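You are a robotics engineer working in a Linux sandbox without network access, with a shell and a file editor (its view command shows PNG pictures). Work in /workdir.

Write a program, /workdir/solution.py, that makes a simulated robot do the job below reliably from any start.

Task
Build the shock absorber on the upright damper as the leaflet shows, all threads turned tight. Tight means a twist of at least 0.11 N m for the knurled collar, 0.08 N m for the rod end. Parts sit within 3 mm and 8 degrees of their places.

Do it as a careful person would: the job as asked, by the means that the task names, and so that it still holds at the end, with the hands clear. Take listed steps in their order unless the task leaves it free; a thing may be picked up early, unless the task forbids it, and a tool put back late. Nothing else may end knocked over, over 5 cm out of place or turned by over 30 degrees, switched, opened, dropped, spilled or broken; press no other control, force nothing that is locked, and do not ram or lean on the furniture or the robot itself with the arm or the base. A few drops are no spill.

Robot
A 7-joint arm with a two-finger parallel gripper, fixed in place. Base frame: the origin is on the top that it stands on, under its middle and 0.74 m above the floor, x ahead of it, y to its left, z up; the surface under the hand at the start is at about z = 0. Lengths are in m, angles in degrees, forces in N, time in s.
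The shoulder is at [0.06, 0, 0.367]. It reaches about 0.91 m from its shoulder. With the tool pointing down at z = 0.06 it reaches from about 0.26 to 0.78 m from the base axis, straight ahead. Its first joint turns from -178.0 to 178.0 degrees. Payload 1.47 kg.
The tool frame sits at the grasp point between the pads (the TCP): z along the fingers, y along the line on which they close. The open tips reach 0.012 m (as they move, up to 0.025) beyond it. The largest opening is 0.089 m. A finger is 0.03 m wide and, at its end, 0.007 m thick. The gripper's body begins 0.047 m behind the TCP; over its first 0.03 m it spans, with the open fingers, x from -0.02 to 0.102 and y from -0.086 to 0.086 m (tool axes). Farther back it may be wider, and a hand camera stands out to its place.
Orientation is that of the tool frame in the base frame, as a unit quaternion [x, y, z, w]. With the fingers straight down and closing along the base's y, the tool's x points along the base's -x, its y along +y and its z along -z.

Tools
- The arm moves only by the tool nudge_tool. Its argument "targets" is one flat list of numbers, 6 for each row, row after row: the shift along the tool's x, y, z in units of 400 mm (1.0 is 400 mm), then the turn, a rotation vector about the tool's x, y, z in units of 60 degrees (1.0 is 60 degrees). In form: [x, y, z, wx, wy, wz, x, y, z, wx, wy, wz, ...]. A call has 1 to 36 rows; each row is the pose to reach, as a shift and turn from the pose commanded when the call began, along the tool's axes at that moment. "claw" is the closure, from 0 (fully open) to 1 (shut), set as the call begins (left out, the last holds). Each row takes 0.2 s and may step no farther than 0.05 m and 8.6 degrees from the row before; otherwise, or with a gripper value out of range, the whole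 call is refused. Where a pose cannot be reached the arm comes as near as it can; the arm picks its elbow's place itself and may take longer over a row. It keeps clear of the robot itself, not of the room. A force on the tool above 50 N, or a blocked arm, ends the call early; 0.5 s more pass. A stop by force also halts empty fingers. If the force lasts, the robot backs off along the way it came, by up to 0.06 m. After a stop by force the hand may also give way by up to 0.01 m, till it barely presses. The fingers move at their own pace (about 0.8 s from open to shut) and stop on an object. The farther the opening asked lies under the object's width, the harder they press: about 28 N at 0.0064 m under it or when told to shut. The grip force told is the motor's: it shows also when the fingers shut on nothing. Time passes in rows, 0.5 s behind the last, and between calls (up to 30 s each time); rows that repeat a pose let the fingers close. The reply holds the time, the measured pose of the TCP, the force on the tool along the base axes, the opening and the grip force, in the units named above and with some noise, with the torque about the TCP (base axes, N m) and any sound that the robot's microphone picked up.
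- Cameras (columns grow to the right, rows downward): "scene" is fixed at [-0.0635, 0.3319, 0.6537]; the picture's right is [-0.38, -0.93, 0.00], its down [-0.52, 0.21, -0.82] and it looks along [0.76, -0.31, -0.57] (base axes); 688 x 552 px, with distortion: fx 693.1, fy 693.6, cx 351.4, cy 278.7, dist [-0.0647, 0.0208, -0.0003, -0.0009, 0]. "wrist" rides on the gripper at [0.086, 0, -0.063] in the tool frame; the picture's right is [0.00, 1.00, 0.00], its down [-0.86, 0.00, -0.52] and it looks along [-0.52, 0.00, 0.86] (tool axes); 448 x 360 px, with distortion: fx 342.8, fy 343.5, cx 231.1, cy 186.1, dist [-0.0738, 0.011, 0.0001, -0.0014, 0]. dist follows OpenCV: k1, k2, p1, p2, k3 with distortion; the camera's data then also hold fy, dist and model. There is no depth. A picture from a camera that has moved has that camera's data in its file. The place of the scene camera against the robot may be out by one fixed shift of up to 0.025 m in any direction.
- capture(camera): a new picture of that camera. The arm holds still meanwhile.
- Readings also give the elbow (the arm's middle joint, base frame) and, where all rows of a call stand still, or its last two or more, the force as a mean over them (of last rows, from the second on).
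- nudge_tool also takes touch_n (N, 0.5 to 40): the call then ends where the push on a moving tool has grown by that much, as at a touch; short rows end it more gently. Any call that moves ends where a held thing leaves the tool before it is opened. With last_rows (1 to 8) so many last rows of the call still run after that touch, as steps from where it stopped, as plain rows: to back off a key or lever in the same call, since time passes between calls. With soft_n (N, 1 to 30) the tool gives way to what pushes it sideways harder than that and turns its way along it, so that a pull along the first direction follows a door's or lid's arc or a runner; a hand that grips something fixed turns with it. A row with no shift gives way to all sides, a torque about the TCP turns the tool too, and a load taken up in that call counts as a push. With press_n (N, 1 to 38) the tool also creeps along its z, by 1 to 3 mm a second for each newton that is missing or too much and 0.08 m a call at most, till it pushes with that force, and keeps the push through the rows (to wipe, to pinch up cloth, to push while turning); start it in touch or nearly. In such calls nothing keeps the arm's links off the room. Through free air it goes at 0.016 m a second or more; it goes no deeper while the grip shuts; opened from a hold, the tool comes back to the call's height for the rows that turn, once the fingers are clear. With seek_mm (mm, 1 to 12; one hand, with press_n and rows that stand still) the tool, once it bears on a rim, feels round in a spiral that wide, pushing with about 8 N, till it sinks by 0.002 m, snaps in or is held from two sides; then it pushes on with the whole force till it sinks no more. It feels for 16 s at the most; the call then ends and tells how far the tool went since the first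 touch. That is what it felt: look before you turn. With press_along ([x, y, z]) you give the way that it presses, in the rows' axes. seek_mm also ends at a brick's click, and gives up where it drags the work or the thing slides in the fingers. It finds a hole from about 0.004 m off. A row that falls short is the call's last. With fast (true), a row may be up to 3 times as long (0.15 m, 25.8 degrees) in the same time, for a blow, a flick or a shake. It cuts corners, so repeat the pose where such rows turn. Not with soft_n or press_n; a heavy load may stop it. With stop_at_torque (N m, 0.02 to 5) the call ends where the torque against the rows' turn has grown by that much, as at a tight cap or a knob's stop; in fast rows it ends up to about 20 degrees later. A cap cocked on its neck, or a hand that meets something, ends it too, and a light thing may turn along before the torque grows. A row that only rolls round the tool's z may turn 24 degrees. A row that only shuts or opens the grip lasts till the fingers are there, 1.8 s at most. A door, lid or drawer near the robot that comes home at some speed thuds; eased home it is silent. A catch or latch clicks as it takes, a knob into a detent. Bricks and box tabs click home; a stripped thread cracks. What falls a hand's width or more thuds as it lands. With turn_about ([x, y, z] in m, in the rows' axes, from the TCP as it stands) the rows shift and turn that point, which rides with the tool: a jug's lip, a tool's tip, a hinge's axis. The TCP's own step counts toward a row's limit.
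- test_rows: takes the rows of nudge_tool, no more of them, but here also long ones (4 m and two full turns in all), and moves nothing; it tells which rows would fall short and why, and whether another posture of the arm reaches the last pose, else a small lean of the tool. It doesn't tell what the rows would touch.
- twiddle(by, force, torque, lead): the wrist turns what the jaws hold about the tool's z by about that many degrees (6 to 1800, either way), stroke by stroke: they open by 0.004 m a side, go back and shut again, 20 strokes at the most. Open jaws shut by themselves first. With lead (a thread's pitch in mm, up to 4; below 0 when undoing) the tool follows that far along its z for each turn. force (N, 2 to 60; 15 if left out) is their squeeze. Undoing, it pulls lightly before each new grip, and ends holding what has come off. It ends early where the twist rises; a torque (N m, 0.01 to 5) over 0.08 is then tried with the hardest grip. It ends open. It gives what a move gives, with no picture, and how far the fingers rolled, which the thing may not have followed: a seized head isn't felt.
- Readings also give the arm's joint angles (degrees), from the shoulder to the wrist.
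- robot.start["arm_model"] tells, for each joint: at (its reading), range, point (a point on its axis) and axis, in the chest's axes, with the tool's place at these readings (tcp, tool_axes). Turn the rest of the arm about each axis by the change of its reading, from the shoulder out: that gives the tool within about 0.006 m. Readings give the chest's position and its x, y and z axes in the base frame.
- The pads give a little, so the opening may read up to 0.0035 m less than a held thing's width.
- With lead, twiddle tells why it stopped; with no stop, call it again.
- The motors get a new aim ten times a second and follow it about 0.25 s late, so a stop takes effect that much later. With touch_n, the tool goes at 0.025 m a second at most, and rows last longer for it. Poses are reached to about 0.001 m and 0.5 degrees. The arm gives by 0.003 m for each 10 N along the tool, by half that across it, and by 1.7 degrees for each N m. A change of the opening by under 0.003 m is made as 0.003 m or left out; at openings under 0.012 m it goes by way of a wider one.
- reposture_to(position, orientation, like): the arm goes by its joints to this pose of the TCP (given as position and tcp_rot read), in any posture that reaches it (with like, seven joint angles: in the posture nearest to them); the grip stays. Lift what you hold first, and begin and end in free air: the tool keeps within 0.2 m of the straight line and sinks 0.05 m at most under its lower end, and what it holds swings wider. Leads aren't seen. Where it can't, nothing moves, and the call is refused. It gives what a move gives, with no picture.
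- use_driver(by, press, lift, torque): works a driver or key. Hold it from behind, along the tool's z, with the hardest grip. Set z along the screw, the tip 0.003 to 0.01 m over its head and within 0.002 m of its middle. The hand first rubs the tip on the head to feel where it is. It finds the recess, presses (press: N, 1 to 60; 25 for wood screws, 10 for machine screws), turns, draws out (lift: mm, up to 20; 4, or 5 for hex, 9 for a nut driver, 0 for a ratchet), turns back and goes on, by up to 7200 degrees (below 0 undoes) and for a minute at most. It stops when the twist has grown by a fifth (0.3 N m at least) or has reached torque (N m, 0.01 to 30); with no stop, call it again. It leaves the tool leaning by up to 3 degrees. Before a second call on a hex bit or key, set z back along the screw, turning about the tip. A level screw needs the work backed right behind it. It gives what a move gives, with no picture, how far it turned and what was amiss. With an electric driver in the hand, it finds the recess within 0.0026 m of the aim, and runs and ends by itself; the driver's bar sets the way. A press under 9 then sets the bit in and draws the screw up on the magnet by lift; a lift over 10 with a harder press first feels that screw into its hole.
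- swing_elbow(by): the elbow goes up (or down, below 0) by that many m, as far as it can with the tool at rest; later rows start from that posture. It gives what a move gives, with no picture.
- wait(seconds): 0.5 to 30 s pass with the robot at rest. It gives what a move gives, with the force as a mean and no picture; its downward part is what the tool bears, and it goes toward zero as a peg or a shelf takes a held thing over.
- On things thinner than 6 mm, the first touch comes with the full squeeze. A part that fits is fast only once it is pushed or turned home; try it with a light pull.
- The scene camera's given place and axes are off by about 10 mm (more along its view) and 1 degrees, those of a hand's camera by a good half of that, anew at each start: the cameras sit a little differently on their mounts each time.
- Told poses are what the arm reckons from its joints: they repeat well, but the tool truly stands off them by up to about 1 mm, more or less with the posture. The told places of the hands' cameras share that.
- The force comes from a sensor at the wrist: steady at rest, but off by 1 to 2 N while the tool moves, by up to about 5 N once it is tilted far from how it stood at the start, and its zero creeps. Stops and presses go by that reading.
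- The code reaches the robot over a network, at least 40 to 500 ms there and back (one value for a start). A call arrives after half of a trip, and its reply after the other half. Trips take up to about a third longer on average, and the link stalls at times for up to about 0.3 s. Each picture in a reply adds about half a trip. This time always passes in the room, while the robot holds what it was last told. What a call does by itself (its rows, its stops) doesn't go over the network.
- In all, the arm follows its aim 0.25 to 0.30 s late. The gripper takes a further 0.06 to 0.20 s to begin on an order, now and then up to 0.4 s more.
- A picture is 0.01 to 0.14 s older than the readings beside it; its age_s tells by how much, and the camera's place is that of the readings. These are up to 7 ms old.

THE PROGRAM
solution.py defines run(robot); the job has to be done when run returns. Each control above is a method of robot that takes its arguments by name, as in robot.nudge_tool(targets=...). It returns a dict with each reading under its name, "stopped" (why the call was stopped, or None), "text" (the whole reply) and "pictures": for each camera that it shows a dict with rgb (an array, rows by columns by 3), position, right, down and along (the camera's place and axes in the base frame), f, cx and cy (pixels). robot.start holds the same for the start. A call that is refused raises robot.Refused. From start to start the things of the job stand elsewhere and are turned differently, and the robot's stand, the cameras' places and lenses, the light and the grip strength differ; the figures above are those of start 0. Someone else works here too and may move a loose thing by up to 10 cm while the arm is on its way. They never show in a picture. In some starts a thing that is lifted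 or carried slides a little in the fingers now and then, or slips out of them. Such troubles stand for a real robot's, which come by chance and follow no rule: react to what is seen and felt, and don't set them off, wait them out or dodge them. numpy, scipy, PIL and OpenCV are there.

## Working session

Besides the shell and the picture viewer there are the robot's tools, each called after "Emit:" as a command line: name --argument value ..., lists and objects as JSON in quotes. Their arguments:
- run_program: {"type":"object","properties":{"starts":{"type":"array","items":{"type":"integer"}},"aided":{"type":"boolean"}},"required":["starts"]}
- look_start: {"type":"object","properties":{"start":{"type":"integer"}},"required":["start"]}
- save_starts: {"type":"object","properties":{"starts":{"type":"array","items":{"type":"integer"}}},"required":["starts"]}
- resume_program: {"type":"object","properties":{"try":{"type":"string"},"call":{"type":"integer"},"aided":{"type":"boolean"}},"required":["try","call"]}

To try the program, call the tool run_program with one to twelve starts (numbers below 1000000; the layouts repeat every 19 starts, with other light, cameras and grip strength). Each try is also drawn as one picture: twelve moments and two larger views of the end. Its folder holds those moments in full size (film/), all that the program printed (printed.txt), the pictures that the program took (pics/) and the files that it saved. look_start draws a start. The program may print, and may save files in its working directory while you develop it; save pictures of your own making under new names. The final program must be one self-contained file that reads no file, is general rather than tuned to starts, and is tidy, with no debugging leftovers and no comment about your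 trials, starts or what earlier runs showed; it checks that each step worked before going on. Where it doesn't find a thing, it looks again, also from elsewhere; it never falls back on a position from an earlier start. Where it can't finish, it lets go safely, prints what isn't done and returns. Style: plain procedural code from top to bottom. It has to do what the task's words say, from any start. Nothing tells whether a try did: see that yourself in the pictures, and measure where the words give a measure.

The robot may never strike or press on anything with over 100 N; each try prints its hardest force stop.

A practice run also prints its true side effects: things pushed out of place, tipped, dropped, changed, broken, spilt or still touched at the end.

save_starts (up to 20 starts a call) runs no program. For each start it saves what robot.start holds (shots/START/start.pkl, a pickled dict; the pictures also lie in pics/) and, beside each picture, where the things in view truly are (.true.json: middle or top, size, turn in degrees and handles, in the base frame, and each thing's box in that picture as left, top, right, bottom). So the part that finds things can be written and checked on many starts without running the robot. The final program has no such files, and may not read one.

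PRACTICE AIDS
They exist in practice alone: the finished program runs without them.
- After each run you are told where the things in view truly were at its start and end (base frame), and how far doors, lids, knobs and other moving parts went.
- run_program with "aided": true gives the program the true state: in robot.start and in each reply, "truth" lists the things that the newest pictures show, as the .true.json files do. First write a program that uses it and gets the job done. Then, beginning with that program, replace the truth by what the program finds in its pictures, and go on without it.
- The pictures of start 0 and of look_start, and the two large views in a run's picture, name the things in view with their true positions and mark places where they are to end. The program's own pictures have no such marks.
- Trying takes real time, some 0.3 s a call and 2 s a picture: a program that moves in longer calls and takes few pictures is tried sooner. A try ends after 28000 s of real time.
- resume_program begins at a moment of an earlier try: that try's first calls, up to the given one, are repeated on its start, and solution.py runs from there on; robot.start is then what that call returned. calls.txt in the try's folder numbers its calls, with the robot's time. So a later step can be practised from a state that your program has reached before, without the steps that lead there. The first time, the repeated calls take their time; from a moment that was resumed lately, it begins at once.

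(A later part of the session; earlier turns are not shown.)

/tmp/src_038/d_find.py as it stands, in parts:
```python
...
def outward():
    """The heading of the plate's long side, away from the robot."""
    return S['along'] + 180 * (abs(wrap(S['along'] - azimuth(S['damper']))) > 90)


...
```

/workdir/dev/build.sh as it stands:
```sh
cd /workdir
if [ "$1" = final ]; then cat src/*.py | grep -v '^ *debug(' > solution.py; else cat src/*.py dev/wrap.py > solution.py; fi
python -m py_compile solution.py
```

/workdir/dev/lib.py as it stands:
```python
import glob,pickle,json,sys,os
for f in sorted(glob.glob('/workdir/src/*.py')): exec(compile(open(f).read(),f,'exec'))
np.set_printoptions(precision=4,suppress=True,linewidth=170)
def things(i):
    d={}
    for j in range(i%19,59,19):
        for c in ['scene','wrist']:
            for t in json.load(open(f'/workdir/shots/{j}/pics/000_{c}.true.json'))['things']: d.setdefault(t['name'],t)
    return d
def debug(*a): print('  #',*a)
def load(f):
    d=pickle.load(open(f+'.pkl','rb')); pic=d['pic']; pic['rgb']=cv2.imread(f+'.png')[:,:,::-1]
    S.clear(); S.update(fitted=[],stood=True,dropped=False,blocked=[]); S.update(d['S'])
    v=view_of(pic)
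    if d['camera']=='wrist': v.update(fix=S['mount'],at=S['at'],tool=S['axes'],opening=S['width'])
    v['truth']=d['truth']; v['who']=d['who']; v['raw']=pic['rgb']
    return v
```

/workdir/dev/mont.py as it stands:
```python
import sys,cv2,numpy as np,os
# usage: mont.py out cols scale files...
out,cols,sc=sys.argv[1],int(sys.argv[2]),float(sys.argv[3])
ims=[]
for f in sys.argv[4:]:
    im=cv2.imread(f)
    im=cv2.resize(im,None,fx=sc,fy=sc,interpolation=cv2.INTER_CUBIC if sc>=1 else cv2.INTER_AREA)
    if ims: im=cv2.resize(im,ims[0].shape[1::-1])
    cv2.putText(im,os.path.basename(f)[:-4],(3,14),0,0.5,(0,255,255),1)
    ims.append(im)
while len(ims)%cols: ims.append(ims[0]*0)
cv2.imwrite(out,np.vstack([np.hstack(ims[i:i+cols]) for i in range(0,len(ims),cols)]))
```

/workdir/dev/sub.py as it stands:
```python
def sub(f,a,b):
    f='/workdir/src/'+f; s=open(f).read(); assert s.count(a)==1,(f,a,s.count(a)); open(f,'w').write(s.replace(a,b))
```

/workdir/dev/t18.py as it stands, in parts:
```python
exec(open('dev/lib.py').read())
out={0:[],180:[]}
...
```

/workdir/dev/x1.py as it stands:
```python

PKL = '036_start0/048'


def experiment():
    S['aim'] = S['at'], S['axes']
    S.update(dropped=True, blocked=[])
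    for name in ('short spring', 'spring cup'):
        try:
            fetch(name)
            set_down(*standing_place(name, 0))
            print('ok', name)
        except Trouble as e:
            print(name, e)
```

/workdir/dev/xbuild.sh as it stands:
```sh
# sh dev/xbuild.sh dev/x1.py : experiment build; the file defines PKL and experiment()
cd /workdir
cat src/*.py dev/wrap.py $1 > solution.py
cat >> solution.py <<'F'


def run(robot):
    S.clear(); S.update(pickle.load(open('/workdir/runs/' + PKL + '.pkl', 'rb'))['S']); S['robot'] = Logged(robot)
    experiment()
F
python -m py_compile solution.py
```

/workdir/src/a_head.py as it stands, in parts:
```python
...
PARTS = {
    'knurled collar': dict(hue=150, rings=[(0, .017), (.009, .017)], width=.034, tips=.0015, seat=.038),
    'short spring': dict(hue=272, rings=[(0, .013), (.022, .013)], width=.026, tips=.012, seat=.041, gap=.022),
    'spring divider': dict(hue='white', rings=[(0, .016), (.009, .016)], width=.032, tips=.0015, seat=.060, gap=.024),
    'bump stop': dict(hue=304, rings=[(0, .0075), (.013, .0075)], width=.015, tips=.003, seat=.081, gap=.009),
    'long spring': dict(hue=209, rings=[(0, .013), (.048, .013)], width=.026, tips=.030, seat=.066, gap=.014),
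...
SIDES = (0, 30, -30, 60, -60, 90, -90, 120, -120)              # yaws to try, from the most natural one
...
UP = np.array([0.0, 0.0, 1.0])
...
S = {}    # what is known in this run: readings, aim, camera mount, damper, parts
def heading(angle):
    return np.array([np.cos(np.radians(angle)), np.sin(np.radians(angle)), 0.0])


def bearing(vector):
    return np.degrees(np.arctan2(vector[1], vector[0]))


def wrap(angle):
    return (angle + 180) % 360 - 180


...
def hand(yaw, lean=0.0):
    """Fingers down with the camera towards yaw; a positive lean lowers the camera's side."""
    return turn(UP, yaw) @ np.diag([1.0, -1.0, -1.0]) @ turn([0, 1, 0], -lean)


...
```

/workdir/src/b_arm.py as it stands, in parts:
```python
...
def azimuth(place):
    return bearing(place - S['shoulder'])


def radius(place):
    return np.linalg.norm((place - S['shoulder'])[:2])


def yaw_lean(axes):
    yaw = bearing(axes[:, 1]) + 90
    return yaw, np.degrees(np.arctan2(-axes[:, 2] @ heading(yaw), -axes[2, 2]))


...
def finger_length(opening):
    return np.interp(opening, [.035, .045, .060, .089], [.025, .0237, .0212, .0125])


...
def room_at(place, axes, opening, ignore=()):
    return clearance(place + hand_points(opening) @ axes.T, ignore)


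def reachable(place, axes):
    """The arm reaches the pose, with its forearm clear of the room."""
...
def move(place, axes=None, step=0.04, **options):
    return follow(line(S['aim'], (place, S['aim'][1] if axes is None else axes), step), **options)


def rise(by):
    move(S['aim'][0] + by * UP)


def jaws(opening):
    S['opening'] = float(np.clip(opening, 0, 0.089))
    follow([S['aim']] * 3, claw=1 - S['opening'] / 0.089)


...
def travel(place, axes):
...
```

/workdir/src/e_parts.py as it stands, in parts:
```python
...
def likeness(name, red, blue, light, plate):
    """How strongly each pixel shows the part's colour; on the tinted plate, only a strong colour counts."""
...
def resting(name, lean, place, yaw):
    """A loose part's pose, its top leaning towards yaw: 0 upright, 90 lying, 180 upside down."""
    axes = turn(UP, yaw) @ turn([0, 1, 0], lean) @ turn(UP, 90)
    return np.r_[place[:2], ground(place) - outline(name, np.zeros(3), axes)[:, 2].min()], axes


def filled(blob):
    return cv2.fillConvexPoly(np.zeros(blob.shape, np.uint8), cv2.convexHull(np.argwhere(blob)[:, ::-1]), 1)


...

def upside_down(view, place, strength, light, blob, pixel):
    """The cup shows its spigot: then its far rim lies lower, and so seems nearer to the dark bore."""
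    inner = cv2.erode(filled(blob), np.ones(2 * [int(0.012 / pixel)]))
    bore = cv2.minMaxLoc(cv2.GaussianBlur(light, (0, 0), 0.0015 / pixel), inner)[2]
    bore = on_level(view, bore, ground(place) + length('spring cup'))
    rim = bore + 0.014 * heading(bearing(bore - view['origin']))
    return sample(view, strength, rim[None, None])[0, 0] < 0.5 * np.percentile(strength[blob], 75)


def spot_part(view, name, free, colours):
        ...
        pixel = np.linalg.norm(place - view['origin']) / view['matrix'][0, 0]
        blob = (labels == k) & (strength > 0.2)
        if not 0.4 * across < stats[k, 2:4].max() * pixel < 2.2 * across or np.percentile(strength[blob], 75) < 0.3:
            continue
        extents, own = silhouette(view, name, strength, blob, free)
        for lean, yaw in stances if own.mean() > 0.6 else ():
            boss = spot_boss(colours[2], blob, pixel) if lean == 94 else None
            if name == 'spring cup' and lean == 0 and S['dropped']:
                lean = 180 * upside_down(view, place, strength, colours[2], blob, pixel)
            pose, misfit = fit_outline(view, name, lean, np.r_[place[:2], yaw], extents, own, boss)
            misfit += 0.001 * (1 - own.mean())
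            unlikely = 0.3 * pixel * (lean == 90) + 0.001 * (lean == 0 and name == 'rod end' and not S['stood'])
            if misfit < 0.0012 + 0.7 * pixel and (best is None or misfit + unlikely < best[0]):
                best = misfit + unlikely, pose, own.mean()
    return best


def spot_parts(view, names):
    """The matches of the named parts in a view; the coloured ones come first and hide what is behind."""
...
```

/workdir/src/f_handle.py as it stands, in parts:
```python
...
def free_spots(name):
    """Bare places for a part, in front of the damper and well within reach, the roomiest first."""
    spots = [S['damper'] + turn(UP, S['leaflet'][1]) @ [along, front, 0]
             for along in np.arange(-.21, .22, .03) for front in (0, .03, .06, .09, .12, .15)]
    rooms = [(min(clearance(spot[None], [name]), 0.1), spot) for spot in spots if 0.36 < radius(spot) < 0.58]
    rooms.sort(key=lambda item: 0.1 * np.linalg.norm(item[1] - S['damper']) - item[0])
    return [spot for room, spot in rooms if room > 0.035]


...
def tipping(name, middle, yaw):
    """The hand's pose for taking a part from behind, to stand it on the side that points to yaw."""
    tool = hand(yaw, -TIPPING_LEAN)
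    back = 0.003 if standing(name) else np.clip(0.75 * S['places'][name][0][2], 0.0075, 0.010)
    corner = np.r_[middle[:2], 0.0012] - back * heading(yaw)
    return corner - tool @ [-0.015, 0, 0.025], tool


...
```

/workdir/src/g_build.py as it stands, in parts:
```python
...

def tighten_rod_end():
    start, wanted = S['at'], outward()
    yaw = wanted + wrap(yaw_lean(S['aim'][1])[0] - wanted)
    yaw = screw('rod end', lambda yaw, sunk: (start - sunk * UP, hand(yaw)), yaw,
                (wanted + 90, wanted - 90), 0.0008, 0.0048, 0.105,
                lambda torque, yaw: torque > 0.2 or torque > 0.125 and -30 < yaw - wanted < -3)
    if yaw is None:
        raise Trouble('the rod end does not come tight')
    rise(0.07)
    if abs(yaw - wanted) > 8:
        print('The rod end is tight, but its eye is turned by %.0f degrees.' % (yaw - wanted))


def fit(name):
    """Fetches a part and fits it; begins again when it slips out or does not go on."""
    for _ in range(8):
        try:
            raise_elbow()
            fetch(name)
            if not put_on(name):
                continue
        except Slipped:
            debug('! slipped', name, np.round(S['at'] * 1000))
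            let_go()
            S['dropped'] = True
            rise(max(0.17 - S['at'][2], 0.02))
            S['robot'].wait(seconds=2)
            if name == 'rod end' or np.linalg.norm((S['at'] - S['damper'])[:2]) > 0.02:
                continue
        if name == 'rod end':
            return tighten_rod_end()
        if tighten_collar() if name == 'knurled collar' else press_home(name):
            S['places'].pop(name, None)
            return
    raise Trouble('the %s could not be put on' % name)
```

View /workdir/w/m.png

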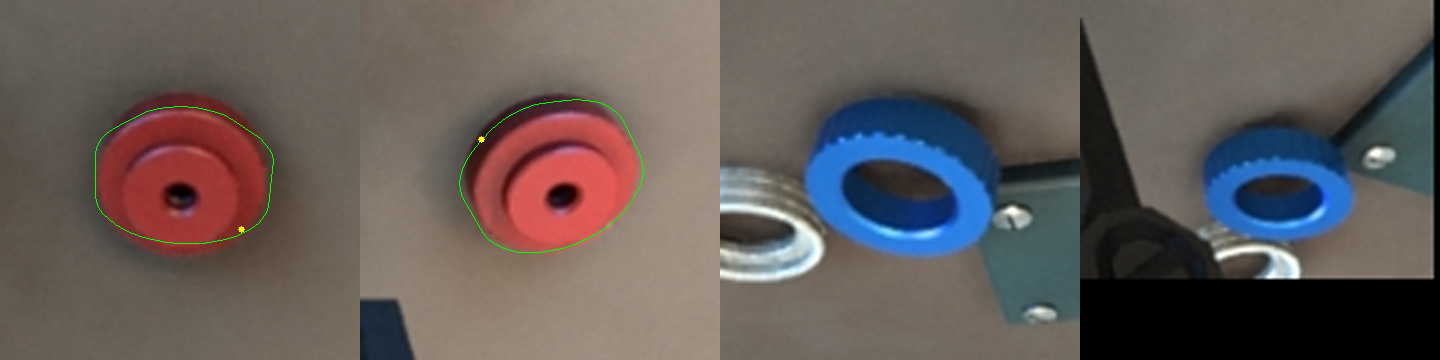

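```bash
cd /workdir && python - <<'E'
exec(open('dev/sub.py').read())
sub('e_parts.py',"lean = 180 * upside_down(view, place, strength, colours[2], blob, pixel)","lean = 180 * upside_down(view, place, colours, blob, pixel)")
sub('e_parts.py',"def upside_down(view, place, strength, light, blob, pixel):","def upside_down(view, place, colours, blob, pixel):")
sub('e_parts.py',"""    inner = cv2.erode(filled(blob), np.ones(2 * [int(0.012 / pixel)]))
    bore = cv2.minMaxLoc(cv2.GaussianBlur(light,""","""    strength, inner = likeness('spring cup', *colours), cv2.erode(filled(blob), np.ones(2 * [int(0.012 / pixel)]))
    bore = cv2.minMaxLoc(cv2.GaussianBlur(colours[2],""")
exec(open('dev/lib.py').read())
for k in (8,9):
    v=load('runs/044_start0/%03d'%k); m=spot_parts(v,PARTS).get('spring cup'); print(m[1][0],m[1][1][2,2],m[0])
name='spring cup'; S['places'][name]=resting(name,180,m[1][0],0)
print({n:np.round(p[0],3).tolist() for n,p in S['places'].items()}); sp=free_spots(name); print(len(sp),np.round(sp,2)[:,:2].tolist())
for spot in sp[:5]:
    print([ (round(room_at(*tipping(name,spot,azimuth(spot)+s),.052,[name])*1000), int(reachable(*tipping(name,spot,azimuth(spot)+s))), int(reachable(spot+.027*UP,hand(azimuth(spot)+s,20)))) for s in SIDES])
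E
```

```text
[ 0.5992 -0.0066  0.012 ] -1.0 0.0006001776050466403
[ 0.6004 -0.0008  0.012 ] 1.0 0.00037476654567793465
{'rod end': [0.457, 0.034, 0.006], 'knurled collar': [0.578, 0.054, 0.004], 'spring divider': [0.563, 0.028, 0.004], 'bump stop': [0.5, 0.003, 0.008], 'long spring': [0.626, 0.077, 0.013], 'spring cup': [0.6, -0.001, 0.012], 'short spring': [0.504, 0.13, 0.011]}
8 [[0.41, 0.13], [0.41, 0.1], [0.44, 0.1], [0.5, 0.07], [0.56, 0.13], [0.44, 0.13], [0.45, -0.02], [0.41, 0.07]]
[(45, 0, 1), (21, 0, 1), (54, 0, 1), (28, 0, 1), (46, 0, 1), (13, 0, 1), (39, 0, 1), (2, 0, 1), (22, 0, 1)]
[(28, 0, 1), (13, 0, 1), (34, 0, 1), (10, 0, 1), (45, 0, 1), (23, 0, 1), (31, 0, 1), (2, 0, 1), (11, 0, 1)]
[(11, 0, 1), (5, 0, 1), (19, 0, 1), (13, 0, 1), (17, 0, 1), (15, 0, 1), (9, 0, 1), (-2, 0, 1), (1, 0, 1)]
[(9, 0, 1), (8, 0, 1), (0, 0, 1), (1, 0, 1), (1, 0, 1), (-9, 1, 1), (12, 1, 1), (-6, 1, 1), (6, 1, 1)]
[(9, 0, 1), (0, 0, 1), (8, 0, 1), (-4, 1, 1), (-1, 1, 1), (-1, 1, 1), (5, 1, 1), (9, 1, 1), (12, 1, 1)]
```

```bash
cd /workdir && python - <<'E'
exec(open('dev/sub.py').read())
sub('f_handle.py',"0.36 < radius(spot) < 0.58]","0.36 < radius(spot) < 0.66]")
sub('f_handle.py',"np.arange(-.21, .22, .03)","np.arange(-.24, .25, .03)")
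sub('f_handle.py',"0.1 * np.linalg.norm(item[1] - S['damper']) - item[0])","0.1 * np.linalg.norm(item[1] - S['damper']) + 0.05 * (radius(item[1]) > 0.58) - item[0])")
E
sh dev/xbuild.sh dev/x1.py
```

```text
(no output)
```

Emit:
resume_program --try "runs/036_start0" --call 205 --aided true

```text
start 0: the program ran to its end; ended at 408 s after 80 calls; force stops 0; side effects: none; picture: runs/045_start0/film.png
truly, at the start (base frame, m): short spring middle [0.599, -0.086, 0.011], turned 87.0 degrees; spring divider middle [0.512, 0.079, 0.005], turned -142.0 degrees; bump stop middle [0.387, 0.057, 0.007], turned 68.0 degrees; long spring middle [0.672, 0.147, 0.024], turned 160.0 degrees; spring cup middle [0.676, 0.072, 0.006], turned 105.0 degrees; knurled collar middle [0.582, 0.12, 0.005], turned -11.0 degrees; rod end middle [0.456, 0.036, 0.006], turned -103.0 degrees; leaflet middle [0.531, -0.219, 0.133], turned -180.0 degrees
truly, at the end (base frame, m): short spring middle [0.505, 0.131, 0.011], turned 104.0 degrees; bump stop middle [0.502, 0.003, 0.007], turned 157.0 degrees; spring cup middle [0.415, 0.129, 0.006], turned 77.0 degrees; rod end middle [0.458, 0.035, 0.006], turned -103.0 degrees; leaflet middle [0.531, -0.219, 0.133], turned -180.0 degrees
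ok short spring
ok spring cup
```

```bash
cd /workdir && grep "# way\|TRUE\|STOP" runs/045_start0/log.txt | sed 's/np.float64//g; s/wrist look<//' | cut -c1-130 | sed -E 's/([0-9]\.[0-9]{3})[0-9]+/\1/g' | tail -n +7 | head -24
```

```text
  # way spring cup ((29.567), 20, 0.046)
  # way spring cup ((29.914), 20, 0.046)
c58 PIC 011 take<fetch<experiment TRUE in hand [ 7.6  0.9 24.9] tilt 1 yaw 87.0
c63 t386 nud 16 move<set_down<fetch<experiment {'touch_n': 2} p [416.2 131.2  31.8] yl 20.3 20.1 e [0.3 0.6 7.8] F [-0.2, -0.7, -0
  # way spring cup ((20.226), 0, 0.046)
c74 PIC 013 take<fetch<experiment TRUE in hand [ 0.6  0.3 22.1] tilt 0 yaw 77.0
c78 t405 nud 16 move<set_down<experiment {'touch_n': 2} p [413.9 129.3  28.4] yl 20.3 0.0 e [-0.5 -0.7  8.3] F [-0.5, 0.4, -0.4] T
```

```bash
cd /workdir && python - <<'E'
exec(open('dev/sub.py').read())
sub('g_build.py','''def tighten_rod_end():
    start, wanted = S['at'], outward()
''','''def retake_rod_end():
    """Grips a rod end that has left the fingers but stayed on the rod; False if there is none."""
    part = PARTS['rod end']
    jaws(0.035)
    travel(S['damper'] + 0.2 * UP, hand(outward()))
    move(S['damper'] + (part['seat'] + part['tips'] + finger_length(0)) * UP, step=0.004, touch_n=3)
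    jaws(part['width'] - 0.009)
    if abs(S['width'] - part['width']) < 0.002:
        return True
    rise(0.04)
    return False


def tighten_rod_end():
    start, wanted = S['at'], outward()
''')
sub('g_build.py','''            if name == 'rod end' or np.linalg.norm((S['at'] - S['damper'])[:2]) > 0.02:
''','''            if np.linalg.norm((S['at'] - S['damper'])[:2]) > 0.02 or name == 'rod end' and not retake_rod_end():
''')
E
sh dev/build.sh
```

```text
(no output)
```

Emit:
run_program --starts '[26,37,38,39,40,41,42,43,44,45,46,47]' --aided true

```text
start 26: the program ran to its end; ended at 755 s after 353 calls; force stops 1, the hardest at 50 N; side effects: none; picture: runs/046_start26/film.png
truly, at the start (base frame, m): short spring middle [0.318, 0.342, 0.011], turned 7.0 degrees; spring divider middle [0.315, 0.428, 0.005], turned 163.0 degrees; bump stop middle [0.427, 0.582, 0.007], turned -169.0 degrees; long spring middle [0.395, 0.55, 0.024], turned -111.0 degrees; spring cup middle [0.475, 0.477, 0.006], turned -2.0 degrees; knurled collar middle [0.385, 0.464, 0.005], turned 47.0 degrees; rod end middle [0.455, 0.533, 0.006], turned 93.0 degrees
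truly, at the end (base frame, m): short spring middle [0.414, 0.385, 0.052], turned 0.0 degrees; spring divider middle [0.413, 0.385, 0.065], turned 151.0 degrees; bump stop middle [0.414, 0.386, 0.088], turned 115.0 degrees; long spring middle [0.413, 0.385, 0.09], turned -118.0 degrees; spring cup middle [0.413, 0.385, 0.116], turned -31.0 degrees; knurled collar middle [0.414, 0.385, 0.037], turned -10.0 degrees; rod end middle [0.414, 0.385, 0.138], turned 46.0 degrees; leaflet middle [0.494, 0.247, 0.133], turned -140.0 degrees
The shock absorber is built.

start 37: the program ran to its end; ended at 794 s after 364 calls; force stops 0; side effects: none; picture: runs/046_start37/film.png
truly, at the start (base frame, m): short spring middle [0.189, -0.268, 0.011], turned -166.0 degrees; spring divider middle [0.245, -0.434, 0.005], turned 100.0 degrees; bump stop middle [0.421, -0.277, 0.007], turned -30.0 degrees; long spring middle [0.24, -0.234, 0.024], turned 94.0 degrees; spring cup middle [0.311, -0.25, 0.006], turned -28.0 degrees; knurled collar middle [0.33, -0.43, 0.005], turned -72.0 degrees; rod end middle [0.33, -0.195, 0.006], turned -50.0 degrees; leaflet middle [0.086, -0.473, 0.133], turned 135.0 degrees
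truly, at the end (base frame, m): short spring middle [0.244, -0.343, 0.052], turned -106.0 degrees; spring divider middle [0.244, -0.343, 0.065], turned 144.0 degrees; bump stop middle [0.244, -0.343, 0.088], turned -36.0 degrees; long spring middle [0.244, -0.342, 0.09], turned 102.0 degrees; spring cup middle [0.244, -0.343, 0.116], turned -7.0 degrees; knurled collar middle [0.244, -0.343, 0.037], turned -59.0 degrees; rod end middle [0.244, -0.343, 0.138], turned -44.0 degrees; leaflet middle [0.086, -0.473, 0.133], turned 135.0 degrees
The shock absorber is built.

start 38: the program ran to its end; ended at 774 s after 384 calls; force stops 0; side effects: none; picture: runs/046_start38/film.png
truly, at the start (base frame, m): short spring middle [0.599, -0.086, 0.011], turned 87.0 degrees; spring divider middle [0.512, 0.079, 0.005], turned -142.0 degrees; bump stop middle [0.387, 0.057, 0.007], turned 68.0 degrees; long spring middle [0.672, 0.147, 0.024], turned 160.0 degrees; spring cup middle [0.676, 0.072, 0.006], turned 105.0 degrees; knurled collar middle [0.582, 0.12, 0.005], turned -11.0 degrees; rod end middle [0.456, 0.036, 0.006], turned -103.0 degrees; leaflet middle [0.531, -0.219, 0.133], turned -180.0 degrees
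truly, at the end (base frame, m): short spring middle [0.565, -0.019, 0.052], turned 12.0 degrees; spring divider middle [0.565, -0.02, 0.065], turned -150.0 degrees; bump stop middle [0.565, -0.02, 0.088], turned 45.0 degrees; long spring middle [0.565, -0.02, 0.09], turned 148.0 degrees; spring cup middle [0.565, -0.02, 0.116], turned 101.0 degrees; knurled collar middle [0.565, -0.02, 0.037], turned -18.0 degrees; rod end middle [0.565, -0.02, 0.138], turned 1.0 degrees; leaflet middle [0.531, -0.219, 0.133], turned -180.0 degrees
The shock absorber is built.

start 39: the program ran to its end; ended at 887 s after 421 calls; force stops 0; side effects: none; picture: runs/046_start39/film.png
truly, at the start (base frame, m): short spring middle [0.351, 0.485, 0.011], turned 167.0 degrees; spring divider middle [0.335, 0.292, 0.005], turned -108.0 degrees; bump stop middle [0.418, 0.459, 0.007], turned -56.0 degrees; long spring middle [0.323, 0.416, 0.024], turned 158.0 degrees; spring cup middle [0.289, 0.508, 0.006], turned -48.0 degrees; knurled collar middle [0.528, 0.557, 0.005], turned -14.0 degrees; rod end middle [0.475, 0.483, 0.006], turned 24.0 degrees
truly, at the end (base frame, m): short spring middle [0.414, 0.386, 0.052], turned 147.0 degrees; spring divider middle [0.414, 0.386, 0.065], turned -90.0 degrees; bump stop middle [0.414, 0.385, 0.088], turned -114.0 degrees; long spring middle [0.414, 0.386, 0.09], turned 154.0 degrees; spring cup middle [0.414, 0.386, 0.116], turned -67.0 degrees; knurled collar middle [0.414, 0.385, 0.037], turned -27.0 degrees; rod end middle [0.414, 0.385, 0.138], turned 45.0 degrees; leaflet middle [0.542, 0.232, 0.133], turned -135.0 degrees
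The shock absorber is built.

start 40: the program ran to its end; ended at 890 s after 417 calls; force stops 0; side effects: none; picture: runs/046_start40/film.png
truly, at the start (base frame, m): short spring middle [0.571, 0.017, 0.011], turned 80.0 degrees; spring divider middle [0.493, 0.07, 0.005], turned 119.0 degrees; bump stop middle [0.232, 0.126, 0.007], turned -116.0 degrees; long spring middle [0.309, 0.093, 0.024], turned -126.0 degrees; spring cup middle [0.736, 0.02, 0.006], turned -125.0 degrees; knurled collar middle [0.297, -0.068, 0.005], turned 161.0 degrees; rod end middle [0.468, -0.083, 0.006], turned 129.0 degrees
truly, at the end (base frame, m): short spring middle [0.415, -0.02, 0.052], turned 75.0 degrees; spring divider middle [0.415, -0.02, 0.065], turned 105.0 degrees; bump stop middle [0.415, -0.02, 0.088], turned -155.0 degrees; long spring middle [0.415, -0.02, 0.09], turned -147.0 degrees; spring cup middle [0.415, -0.02, 0.116], turned -127.0 degrees; knurled collar middle [0.415, -0.02, 0.037], turned 162.0 degrees; rod end middle [0.415, -0.02, 0.138], turned -178.0 degrees; leaflet middle [0.395, -0.224, 0.133], turned -180.0 degrees
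The shock absorber is built.

start 41: the program ran to its end; ended at 756 s after 361 calls; force stops 0; side effects: none; picture: runs/046_start41/film.png
truly, at the start (base frame, m): short spring middle [0.413, 0.375, 0.011], turned 116.0 degrees; spring divider middle [0.302, 0.055, 0.005], turned -100.0 degrees; bump stop middle [0.571, 0.379, 0.007], turned -56.0 degrees; long spring middle [0.481, 0.306, 0.024], turned 85.0 degrees; spring cup middle [0.326, 0.265, 0.006], turned 80.0 degrees; knurled collar middle [0.384, 0.162, 0.005], turned -24.0 degrees; rod end middle [0.296, 0.196, 0.006], turned -121.0 degrees; leaflet middle [0.544, 0.086, 0.133], turned -135.0 degrees
truly, at the end (base frame, m): short spring middle [0.413, 0.244, 0.052], turned 121.0 degrees; spring divider middle [0.414, 0.244, 0.065], turned -65.0 degrees; bump stop middle [0.414, 0.244, 0.088], turned -47.0 degrees; long spring middle [0.414, 0.244, 0.09], turned 94.0 degrees; spring cup middle [0.414, 0.244, 0.116], turned 82.0 degrees; knurled collar middle [0.414, 0.244, 0.037], turned -14.0 degrees; rod end middle [0.414, 0.244, 0.138], turned -134.0 degrees; leaflet middle [0.544, 0.086, 0.133], turned -135.0 degrees
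The shock absorber is built.

start 42: the program ran to its end; ended at 858 s after 507 calls; force stops 0; side effects: none; picture: runs/046_start42/film.png
truly, at the start (base frame, m): short spring middle [0.293, -0.343, 0.011], turned -76.0 degrees; spring divider middle [0.137, -0.196, 0.005], turned 22.0 degrees; bump stop middle [0.3, -0.219, 0.007], turned 43.0 degrees; long spring middle [0.35, -0.197, 0.024], turned 136.0 degrees; spring cup middle [0.202, -0.159, 0.006], turned 147.0 degrees; knurled collar middle [0.227, -0.078, 0.005], turned 98.0 degrees; rod end middle [0.432, -0.199, 0.006], turned -32.0 degrees; leaflet middle [0.159, -0.445, 0.133], turned 138.0 degrees
truly, at the end (base frame, m): short spring middle [0.244, -0.272, 0.052], turned -61.0 degrees; spring divider middle [0.244, -0.272, 0.065], turned 47.0 degrees; bump stop middle [0.244, -0.272, 0.088], turned -11.0 degrees; long spring middle [0.244, -0.273, 0.09], turned 124.0 degrees; spring cup middle [0.244, -0.272, 0.116], turned 142.0 degrees; knurled collar middle [0.244, -0.272, 0.037], turned 90.0 degrees; rod end middle [0.244, -0.272, 0.138], turned -43.0 degrees; leaflet middle [0.159, -0.445, 0.133], turned 138.0 degrees
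The shock absorber is built.

start 43: the program ran to its end; ended at 10 s after 7 calls; force stops 0; side effects: none; picture: runs/046_start43/film.png
truly, at the start (base frame, m): short spring middle [0.514, -0.245, 0.011], turned 143.0 degrees; spring divider middle [0.279, -0.193, 0.005], turned -124.0 degrees; bump stop middle [0.458, -0.415, 0.007], turned -55.0 degrees; long spring middle [0.451, -0.347, 0.024], turned -39.0 degrees; spring cup middle [0.497, -0.522, 0.006], turned 110.0 degrees; knurled collar middle [0.589, -0.356, 0.005], turned -142.0 degrees; rod end middle [0.464, -0.09, 0.006], turned 122.0 degrees
truly, at the end (base frame, m): short spring middle [0.514, -0.245, 0.011], turned 143.0 degrees; spring divider middle [0.279, -0.193, 0.005], turned -124.0 degrees; bump stop middle [0.458, -0.415, 0.007], turned -55.0 degrees; long spring middle [0.451, -0.347, 0.024], turned -39.0 degrees; spring cup middle [0.497, -0.522, 0.006], turned 110.0 degrees; knurled collar middle [0.589, -0.356, 0.005], turned -142.0 degrees; rod end middle [0.464, -0.09, 0.006], turned 122.0 degrees; leaflet middle [0.227, -0.402, 0.133], turned 135.0 degrees
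Stopped, because the arm does not get to where it is needed. Not done: knurled collar, short spring, spring divider, bump stop, long spring, spring cup, rod end.

start 44: the program ran to its end; ended at 848 s after 441 calls; force stops 0; side effects: none; picture: runs/046_start44/film.png
truly, at the start (base frame, m): short spring middle [0.262, 0.502, 0.011], turned -75.0 degrees; spring divider middle [0.159, 0.201, 0.005], turned 81.0 degrees; bump stop middle [0.438, 0.362, 0.007], turned -123.0 degrees; long spring middle [0.328, 0.453, 0.024], turned -171.0 degrees; spring cup middle [0.432, 0.538, 0.006], turned 42.0 degrees; knurled collar middle [0.186, 0.4, 0.005], turned 27.0 degrees; rod end middle [0.252, 0.267, 0.006], turned -104.0 degrees
truly, at the end (base frame, m): short spring middle [0.343, 0.315, 0.052], turned -94.0 degrees; spring divider middle [0.343, 0.315, 0.065], turned 121.0 degrees; bump stop middle [0.343, 0.315, 0.088], turned -113.0 degrees; long spring middle [0.344, 0.315, 0.09], turned -179.0 degrees; spring cup middle [0.343, 0.315, 0.116], turned 32.0 degrees; knurled collar middle [0.343, 0.315, 0.037], turned 2.0 degrees; rod end middle [0.343, 0.315, 0.138], turned -134.0 degrees; leaflet middle [0.499, 0.216, 0.133], turned -137.0 degrees
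The shock absorber is built.

start 45: the program ran to its end; ended at 838 s after 362 calls; force stops 0; side effects: none; picture: runs/046_start45/film.png
truly, at the start (base frame, m): short spring middle [0.318, 0.342, 0.011], turned 7.0 degrees; spring divider middle [0.315, 0.428, 0.005], turned 163.0 degrees; bump stop middle [0.427, 0.582, 0.007], turned -169.0 degrees; long spring middle [0.395, 0.55, 0.024], turned -111.0 degrees; spring cup middle [0.475, 0.477, 0.006], turned -2.0 degrees; knurled collar middle [0.385, 0.464, 0.005], turned 47.0 degrees; rod end middle [0.455, 0.533, 0.006], turned 93.0 degrees; leaflet middle [0.494, 0.247, 0.133], turned -140.0 degrees
truly, at the end (base frame, m): short spring middle [0.414, 0.386, 0.052], turned 2.0 degrees; spring divider middle [0.414, 0.386, 0.065], turned 150.0 degrees; bump stop middle [0.414, 0.386, 0.088], turned -154.0 degrees; long spring middle [0.414, 0.386, 0.09], turned -123.0 degrees; spring cup middle [0.414, 0.386, 0.116], turned -27.0 degrees; knurled collar middle [0.414, 0.385, 0.037], turned -14.0 degrees; rod end middle [0.414, 0.385, 0.138], turned 46.0 degrees; leaflet middle [0.494, 0.247, 0.133], turned -140.0 degrees
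The shock absorber is built.

start 46: the program ran to its end; ended at 867 s after 409 calls; force stops 0; side effects: none; picture: runs/046_start46/film.png
truly, at the start (base frame, m): short spring middle [0.285, -0.197, 0.011], turned -156.0 degrees; spring divider middle [0.321, -0.112, 0.005], turned 16.0 degrees; bump stop middle [0.557, -0.506, 0.007], turned 86.0 degrees; long spring middle [0.483, -0.398, 0.024], turned 119.0 degrees; spring cup middle [0.447, -0.325, 0.006], turned -12.0 degrees; knurled collar middle [0.533, -0.294, 0.005], turned -53.0 degrees; rod end middle [0.401, -0.164, 0.006], turned 22.0 degrees; leaflet middle [0.172, -0.368, 0.133], turned 137.0 degrees
truly, at the end (base frame, m): short spring middle [0.35, -0.308, 0.052], turned -172.0 degrees; spring divider middle [0.35, -0.308, 0.065], turned -21.0 degrees; bump stop middle [0.35, -0.308, 0.088], turned 65.0 degrees; long spring middle [0.35, -0.308, 0.09], turned 118.0 degrees; spring cup middle [0.35, -0.308, 0.116], turned -17.0 degrees; knurled collar middle [0.35, -0.308, 0.037], turned -62.0 degrees; rod end middle [0.35, -0.308, 0.138], turned -45.0 degrees; leaflet middle [0.172, -0.368, 0.133], turned 137.0 degrees
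The shock absorber is built.

start 47: the program ran to its end; ended at 748 s after 374 calls; force stops 0; side effects: none; picture: runs/046_start47/film.png
truly, at the start (base frame, m): short spring middle [0.537, 0.54, 0.011], turned 61.0 degrees; spring divider middle [0.286, 0.506, 0.005], turned -109.0 degrees; bump stop middle [0.355, 0.556, 0.007], turned 131.0 degrees; long spring middle [0.328, 0.292, 0.024], turned -68.0 degrees; spring cup middle [0.25, 0.345, 0.006], turned -74.0 degrees; knurled collar middle [0.513, 0.447, 0.005], turned 156.0 degrees; rod end middle [0.443, 0.502, 0.006], turned 120.0 degrees
truly, at the end (base frame, m): short spring middle [0.413, 0.385, 0.052], turned 61.0 degrees; spring divider middle [0.413, 0.385, 0.065], turned -129.0 degrees; bump stop middle [0.414, 0.386, 0.088], turned 113.0 degrees; long spring middle [0.413, 0.385, 0.09], turned -40.0 degrees; spring cup middle [0.414, 0.385, 0.116], turned -90.0 degrees; knurled collar middle [0.414, 0.385, 0.037], turned 151.0 degrees; rod end middle [0.414, 0.385, 0.138], turned 45.0 degrees; leaflet middle [0.544, 0.227, 0.133], turned -135.0 degrees
The shock absorber is built.
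```

```bash
cd /workdir && python dev/sum.py runs/046_* | cut -c1-420
```

```text
== 046_start26 c353 t754 The shock absorber is built.
    knr:62.8 shg:52.6 spr:62.0 bup:81.5 log:65.2 spp:110.0 rod:130.2 128.0
    C 0.327 1438.445 -19.945 | shg 0.2 | spr 0.0 | c163 t348 nud 1 move<take<fetch<fit STOP stopped in row 1: the force on the tool passed its limit at 50 N  | c164 t349 nud 10 move<take<fetch<fit STOP stopped in row 3: the force on the tool changed by as much as was | bup -0.2 | log -0.2 | spp 0.0 | ! across 0.7 | ! back -0.02 -1.5 | R 0.349 2161.408 -2.436
== 046_start37 c364 t794 The shock absorber is built.
    knr:73.6 62.5 shg:52.7 spr:62.5 bup:80.7 log:65.6 spp:109.8 rod:129.6 127.8
    C 0.202 1437.273 -12.773 | shg 0.3 | spr 0.3 | bup -0.1 | log -0.2 | spp -0.3 | ! across 0.3 | ! back -0.03 -1.0 | R 0.300 2161.439 -2.438
== 046_start38 c384 t774 The shock absorber is built.
    knr:62.9 shg:51.3 spr:62.0 bup:128.6 105.3 81.0 log:65.5 spp:122.5 114.2 110.3 rod:130.4 128.2
    C 0.328 1436.523 -12.523 | shg 0.4 | spr 0.4 | bup 0.1 | log -0.1 | spp 0.3 | ! across -0.9 | ! back 0.02 -1.5 | R 0.231 2160.808 -1.837
== 046_start39 c421 t886 The shock absorber is built.
    knr:73.9 72.0 65.8 66.0 65.3 65.5 65.0 64.7 64.4 63.0 shg:73.2 55.9 51.6 spr:70.8 69.5 62.7 bup:128.2 81.2 log:65.8 spp:127.9 109.5 rod:129.9 127.9
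    C 0.340 1454.108 -29.608 | shg 0.1 | spr -0.2 | bup -0.3 | log -0.2 | spp 0.0 | ! across -0.3 | SLIDE@041 [-0.4  0.2  2.7] tilt 0 | ! slide rod end 2.0 | ! back -0.02 -1.2 | R 0.340 2161.762 -2.808
== 046_start40 c417 t890 The shock absorber is built.
    knr:72.8 62.7 shg:51.3 spr:62.5 bup:110.6 80.9 log:65.8 spp:110.6 rod:131.7 130.1
    C 0.355 1436.795 -12.295 | shg 0.4 | spr 0.2 | bup -0.1 | log 0.1 | spp 0.3 | ! slipped rod end [460. 101. 117.] | ! across -0.5 | ! back -0.01 -1.3 | R 0.298 2160.652 -1.902
== 046_start41 c361 t756 The shock absorber is built.
    knr:62.6 shg:52.6 52.4 spr:69.7 63.5 bup:81.1 log:65.6 spp:113.8 110.0 rod:130.0 128.0
    C 0.319 1440.659 -16.159 | shg 0.2 | spr 0.2 | bup 0.1 | log -0.1 | SLIDE@032 [-0.2 -0.1 -0.4] tilt 4 | spp 0.4 | ! across -1.2 | ! back -0.01 -1.2 | R 0.369 2161.606 -2.684
== 046_start42 c507 t858 The shock absorber is built.
    knr:73.5 64.5 63.2 shg:52.4 spr:62.5 bup:101.3 80.6 log:65.7 spp:110.5 rod:130.1 128.2
    C 0.182 1439.437 52.262 | shg 0.4 | spr 0.1 | bup 0.1 | log 0.1 | spp 0.3 | ! across 0.3 | ! back -0.03 -0.8 | R 0.340 2161.768 -2.734
== 046_start43 c7 t10 Stopped, because the arm does not get to where it is needed. Not done: knurled collar, short spring, spring divider, bump stop, long spring, spring cu
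    
    c2 t4 nud 12 travel<find_damper STOP stopped in row 10: the arm was blocked (forearm on something outs | ! travel off [66.  73.4  2.3] | c3 t5 nud 5 travel<find_damper STOP stopped in row 2: the arm was blocked (forearm on something outsi | ! travel off [64.6 74.3  2.9] | c4 t6 nud 5 travel<find_damper STOP stopped in row 2: the arm was blocked (forearm on something outsi | ! travel off [63.7 73.8  3.3] | c5 t7 n
== 046_start44 c441 t848 The shock absorber is built.
    knr:73.2 71.7 63.2 shg:52.2 spr:69.9 62.4 bup:127.9 121.9 80.7 log:72.7 66.0 spp:128.7 122.2 110.1 rod:130.2 128.5
    C 0.396 1452.588 -30.088 | shg 0.0 | spr -0.1 | bup -0.1 | SLIDE@032 [ 0.4 -1.1  7.1] tilt 1 | ! slide long spring 6.6 | ! again long spring | log -0.1 | spp -0.1 | ! across 0.6 | ! slide rod end 1.0 | ! back -0.02 -1.4 | R 0.389 2161.975 -3.106
== 046_start45 c362 t837 The shock absorber is built.
    knr:62.4 shg:52.4 spr:62.2 bup:122.2 81.2 log:65.5 spp:128.3 110.3 rod:130.4 127.9
    C 0.311 1435.068 -16.068 | shg 0.3 | spr 0.2 | bup -0.2 | log 0.0 | spp 0.2 | ! across 0.8 | ! back 0.01 -1.3 | R 0.360 2161.204 -2.115
== 046_start46 c409 t867 The shock absorber is built.
    knr:73.3 73.0 62.2 shg:52.1 spr:69.9 62.7 bup:129.0 128.4 80.7 log:65.6 spp:128.3 109.6 rod:130.1 127.9
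    C 0.284 1473.529 83.826 | shg 0.4 | spr 0.5 | bup 0.1 | log 0.2 | spp 0.5 | ! across -0.4 | ! back -0.0 -1.1 | R 0.311 2160.933 -1.536
== 046_start47 c374 t748 The shock absorber is built.
    knr:72.9 63.2 shg:51.2 spr:69.6 61.1 bup:81.0 log:66.1 spp:110.1 rod:130.0 128.0
    C 0.323 1455.750 -30.750 | shg 0.3 | spr 0.3 | bup 0.0 | log 0.2 | spp 0.2 | ! across -0.9 | ! back 0.0 -1.3 | R 0.249 2161.617 -2.475
```

```bash
cd /workdir && cut -c1-330 runs/046_start43/log.txt | head -6; echo; grep -h "^c[1-4] " runs/0*_start5/log.txt | tail -4 | cut -c1-260; echo; grep -n "^c15[7-9] \|^c16[0-6] \|# way bump" runs/046_start26/log.txt | cut -c1-250;  ls runs/046_start43/film | head -20
```

```text
c1 t1 nud 1 move<find_damper  p [433.5  34.4 370.4] yl 179.9 0.2 e [-0.2  0.   0.4] F [-0.7, -0.2, -0.1] T [0.04, -0.09, -0.01] w 0.0887 j [  82  -47  -57  127  -38   85 -140]  
c2 t4 nud 12 travel<find_damper  p [ 375.3 -142.9  372.3] yl 127.7 0.1 e [66.  73.4  2.3] F [-0.5, 0.1, 0.0] T [-0.02, -0.07, 0.0] w 0.0887 j [  51  -55  -53  131  -40   89 -113] STOP stopped in row 10: the arm was blocked (forearm on something outside); the commanded pose is now the measured one 
  # ! travel off [66.  73.4  2.3]
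c3 t5 nud 5 travel<find_damper  p [ 373.9 -142.   372.9] yl 127.2 0.4 e [64.6 74.3  2.9] F [-0.2, -0.1, 0.0] T [0.02, -0.04, 0.0] w 0.0887 j [  51  -54  -52  131  -40   89 -113] STOP stopped in row 2: the arm was blocked (forearm on something outside); the commanded pose is now the measured one 
  # ! travel off [64.6 74.3  2.9]
c4 t6 nud 5 travel<find_damper  p [ 373.  -142.5  373.3] yl 126.4 0.6 e [63.7 73.8  3.3] F [-0.1, -0.4, 0.1] T [0.07, -0.02, 0.0] w 0.0887 j [  51  -54  -52  131  -40   89 -112] STOP stopped in row 2: the arm was blocked (forearm on something outside); the commanded pose is now the measured one 

c1 t1 nud 1 move<find_damper  p [ 285.4 -299.   370. ] yl 180.1 -0.0 e [-0.3  0.2  0. ] F [0.0, 0.0, -0.1] T [-0.01, 0.01, 0.0] w 0.0888 j [-58 -20   5 130   2  70 126]  
c2 t2 nud 3 travel<find_damper  p [ 383.6 -283.3  370. ] yl 191.9 -0.1 e [0.4 0.1 0. ] F [-0.1, 0.1, 0.4] T [-0.01, 0.0, 0.0] w 0.0888 j [-52  -9  10 119   2  70 126]  
c3 t7 nud 19 travel<find_damper  p [ 422.1 -317.   329.4] yl -41.2 -15.1 e [-0.3 -0.2 -0.5] F [0.2, 0.0, -0.3] T [0.0, 0.02, 0.02] w 0.0888 j [-41  -8   0 130   0  43   0]  
c4 PIC 000 wrist look<find_damper 

190:c157 t338 nud 3 move<press_home<fit  p [412.2 383.9 190.2] yl 45.9 -0.1 e [-1.  -1.6  0.2] F [-0.2, -0.2, -0.5] T [0.03, -0.02, -0.01] w 0.024 j [ 49  20  -2 116   1  45   1]  
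191:  # way bump stop (np.float64(28.071064077027394), 0, 0.031)
192:c158 t341 nud 6 travel<inspect<fetch<fit  p [422.3 582.3  93.2] yl 28.2 -0.1 e [-0.8 -0.5  0.2] F [-0.2, -0.3, -0.2] T [0.05, -0.04, -0.01] w 0.024 j [59 61 -2 63  2 56 29]  
193:c159 t343 nud 3 jaws<inspect<fetch<fit {'claw': 0.438} p [422.6 582.3  93.5] yl 28.2 -0.1 e [-0.5 -0.5  0.5] F [-0.5, -0.1, -0.2] T [0.01, -0.09, -0.01] w 0.05 j [59 61 -2 63  2 56 29]  
194:c160 PIC 023 wrist look<scan<inspect<fetch<fit 
196:c161 t346 nud 3 jaws<take<fetch<fit {'claw': 0.652} p [422.6 582.3  93.6] yl 28.2 -0.1 e [-0.5 -0.5  0.6] F [-0.2, -0.1, -0.1] T [0.03, -0.04, 0.0] w 0.0308 j [59 61 -2 63  2 56 29]  
197:c162 t347 nud 1 travel<take<fetch<fit  p [425.2 581.9  78.7] yl 28.2 -0.1 e [-0.4 -0.9  0.7] F [-0.2, -0.1, -0.3] T [0.03, -0.03, 0.0] w 0.0308 j [59 62 -2 62  2 55 28]  
198:c163 t348 nud 1 move<take<fetch<fit  p [425.8 582.8  64. ] yl 28.2 -0.1 e [ 0.2  0.  16. ] F [0.0, -1.0, 2.0] T [0.11, -0.03, -0.01] w 0.0308 j [59 64 -2 61  2 54 28] STOP stopped in row 1: the force on the tool passed its limit at 50 N (the read
199:c164 t349 nud 10 move<take<fetch<fit {'touch_n': 4} p [425.2 582.9  63.9] yl 28.2 -0.1 e [-0.4  0.1 35.9] F [-0.1, -0.1, -0.6] T [0.02, -0.03, -0.01] w 0.0308 j [59 64 -2 61  2 54 28] STOP stopped in row 3: the force on the tool changed by as muc
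200:c165 t350 nud 1 move<take<fetch<fit  p [424.6 581.4  90.9] yl 27.8 0.2 e [-1.  -1.4 -2.1] F [-0.7, -0.9, -1.6] T [0.11, -0.07, 0.0] w 0.0308 j [59 61 -2 62  2 57 29]  
201:  # way bump stop (np.float64(47.89827560812764), 0, 0.031)
202:c166 t352 nud 3 travel<inspect<fetch<fit  p [425.7 582.9  93.2] yl 47.8 0.0 e [0.1 0.1 0.2] F [-0.2, -0.3, -0.3] T [0.05, -0.03, 0.0] w 0.0308 j [57 62  2 61 -2 57 11]  
00_0s.png
01_0s.png
02_0s.png
03_6s.png
04_6s.png
05_6s.png
06_6s.png
07_6s.png
08_6s.png
09_10s.png
10_10s.png
11_10s.png
```

```bash
cd /workdir && python dev/mont.py w/m.png 2 1 shots/43/pics/000_scene.png $(ls runs/046_start43/film/*.png | tail -n 3 | head -1)
```

```text
(no output)
```

View /workdir/w/m.png

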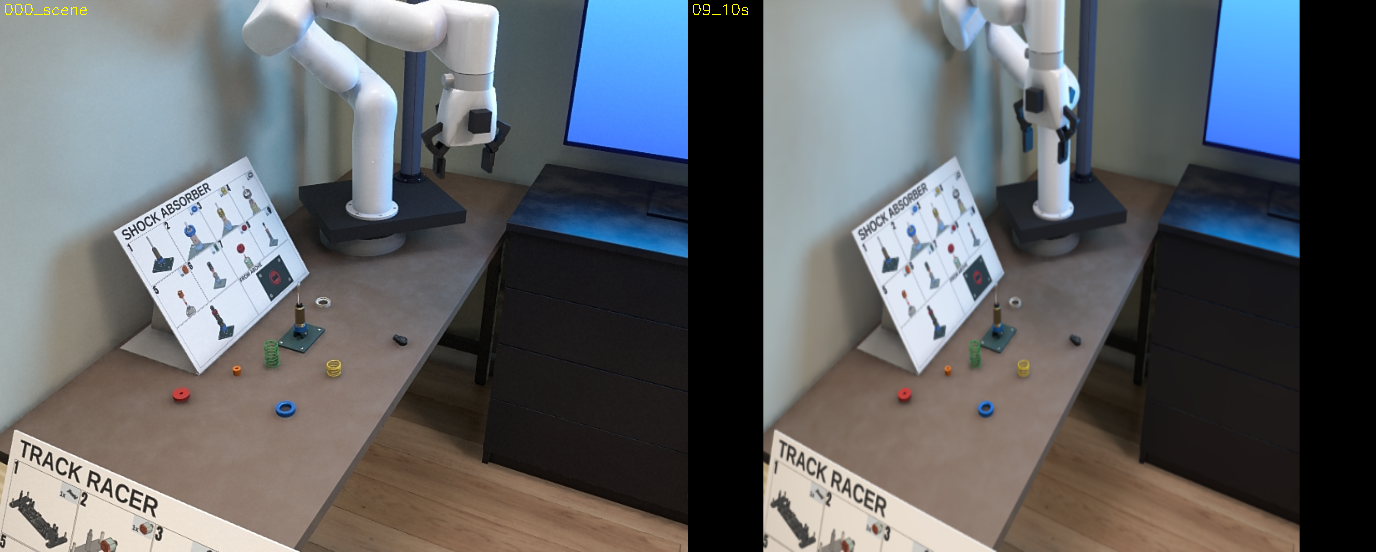

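```bash
cd /workdir && python - <<'E'
exec(open('dev/lib.py').read())
o=[]
for i in range(59):
    s=pickle.load(open(f'shots/{i}/start.pkl','rb')); j=np.array(s['joint angles']); p=np.array(s['position']); T=things(i)
    R=Rotation.from_quat(s['tcp_rot']).as_matrix(); az=bearing(p-[.06,0,0]); el=np.array(s['elbow'])
    L=T['leaflet']; f=heading(L['yaw']-90); d=np.array(T['knurled collar']['centre'])-L['centre']; f*=np.sign(d@f)
    foot=np.array(L['centre'])
    if abs(j[2])>20: o.append('%d: j%s az%d r%.2f free-j7 %d | front of leaflet mid: hand %.2f elbow %.2f base %.2f'%(i,np.round(j).astype(int).tolist(),az,np.hypot(p[0]-.06,p[1]),wrap(az-yaw_lean(R)[0]),(p-foot)@f,(el-foot)@f,(np.array([.06,0,0])-foot)@f))
print('\n'.join(o))
E
grep "# scan" runs/046_start26/log.txt | sed -n 4,6p | sed 's/np.float64//g' | cut -c1-300; python - <<'E'
import pickle
for k in (23,24):
    t=pickle.load(open('/workdir/runs/046_start26/%03d.pkl'%k,'rb'))['truth']; print({n:(x['centre'],x['tilt']) for n,x in t.items()})
E
```

```text
  # scan {'bump stop': ([425.6, 582.8, 6.5], (1.0), (0.1), (1.0)), 'long spring': ([393.7, 549.2, 24.0], (1.0), (0.3), (0.9)), 'rod end': ([455.1, 533.1, 6.3], (-0.1), (0.2), (1.0))}
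  # scan {'bump stop': ([425.4, 582.5, 6.5], (1.0), (0.1), (1.0)), 'long spring': ([399.2, 618.8, 24.0], (1.0), (0.3), (0.8)), 'spring cup': ([476.6, 476.5, 6.0], (1.0), (0.2), (1.0)), 'rod end': ([455.1, 533.4, 6.3], (-0.1), (0.6), (0.9))}
  # scan {'long spring': ([400.8, 618.7, 24.0], (1.0), (0.2), (1.0)), 'spring cup': ([478.1, 476.8, 6.0], (1.0), (0.4), (0.8)), 'rod end': ([456.2, 533.3, 6.3], (-0.1), (0.5), (1.0))}
{'short spring': ([0.414, 0.386, 0.052], 0), 'spring divider': ([0.414, 0.386, 0.065], 0), 'bump stop': ([0.427, 0.582, 0.007], 0), 'long spring': ([0.395, 0.55, 0.024], 0), 'spring cup': ([0.475, 0.477, 0.006], 0), 'knurled collar': ([0.414, 0.385, 0.037], 0), 'rod end': ([0.455, 0.533, 0.006], 94), 'leaflet': ([0.494, 0.247, 0.133], 0)}
{'short spring': ([0.414, 0.386, 0.052], 0), 'spring divider': ([0.414, 0.386, 0.065], 0), 'bump stop': ([0.427, 0.582, 0.007], 0), 'long spring': ([0.402, 0.618, 0.024], 0), 'spring cup': ([0.475, 0.477, 0.006], 0), 'knurled collar': ([0.414, 0.385, 0.037], 0), 'rod end': ([0.455, 0.533, 0.006], 94), 'leaflet': ([0.494, 0.247, 0.133], 0)}Traceback (most recent call last):
  File "<stdin>", line 6, in <module>
KeyError: 'leaflet'
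```

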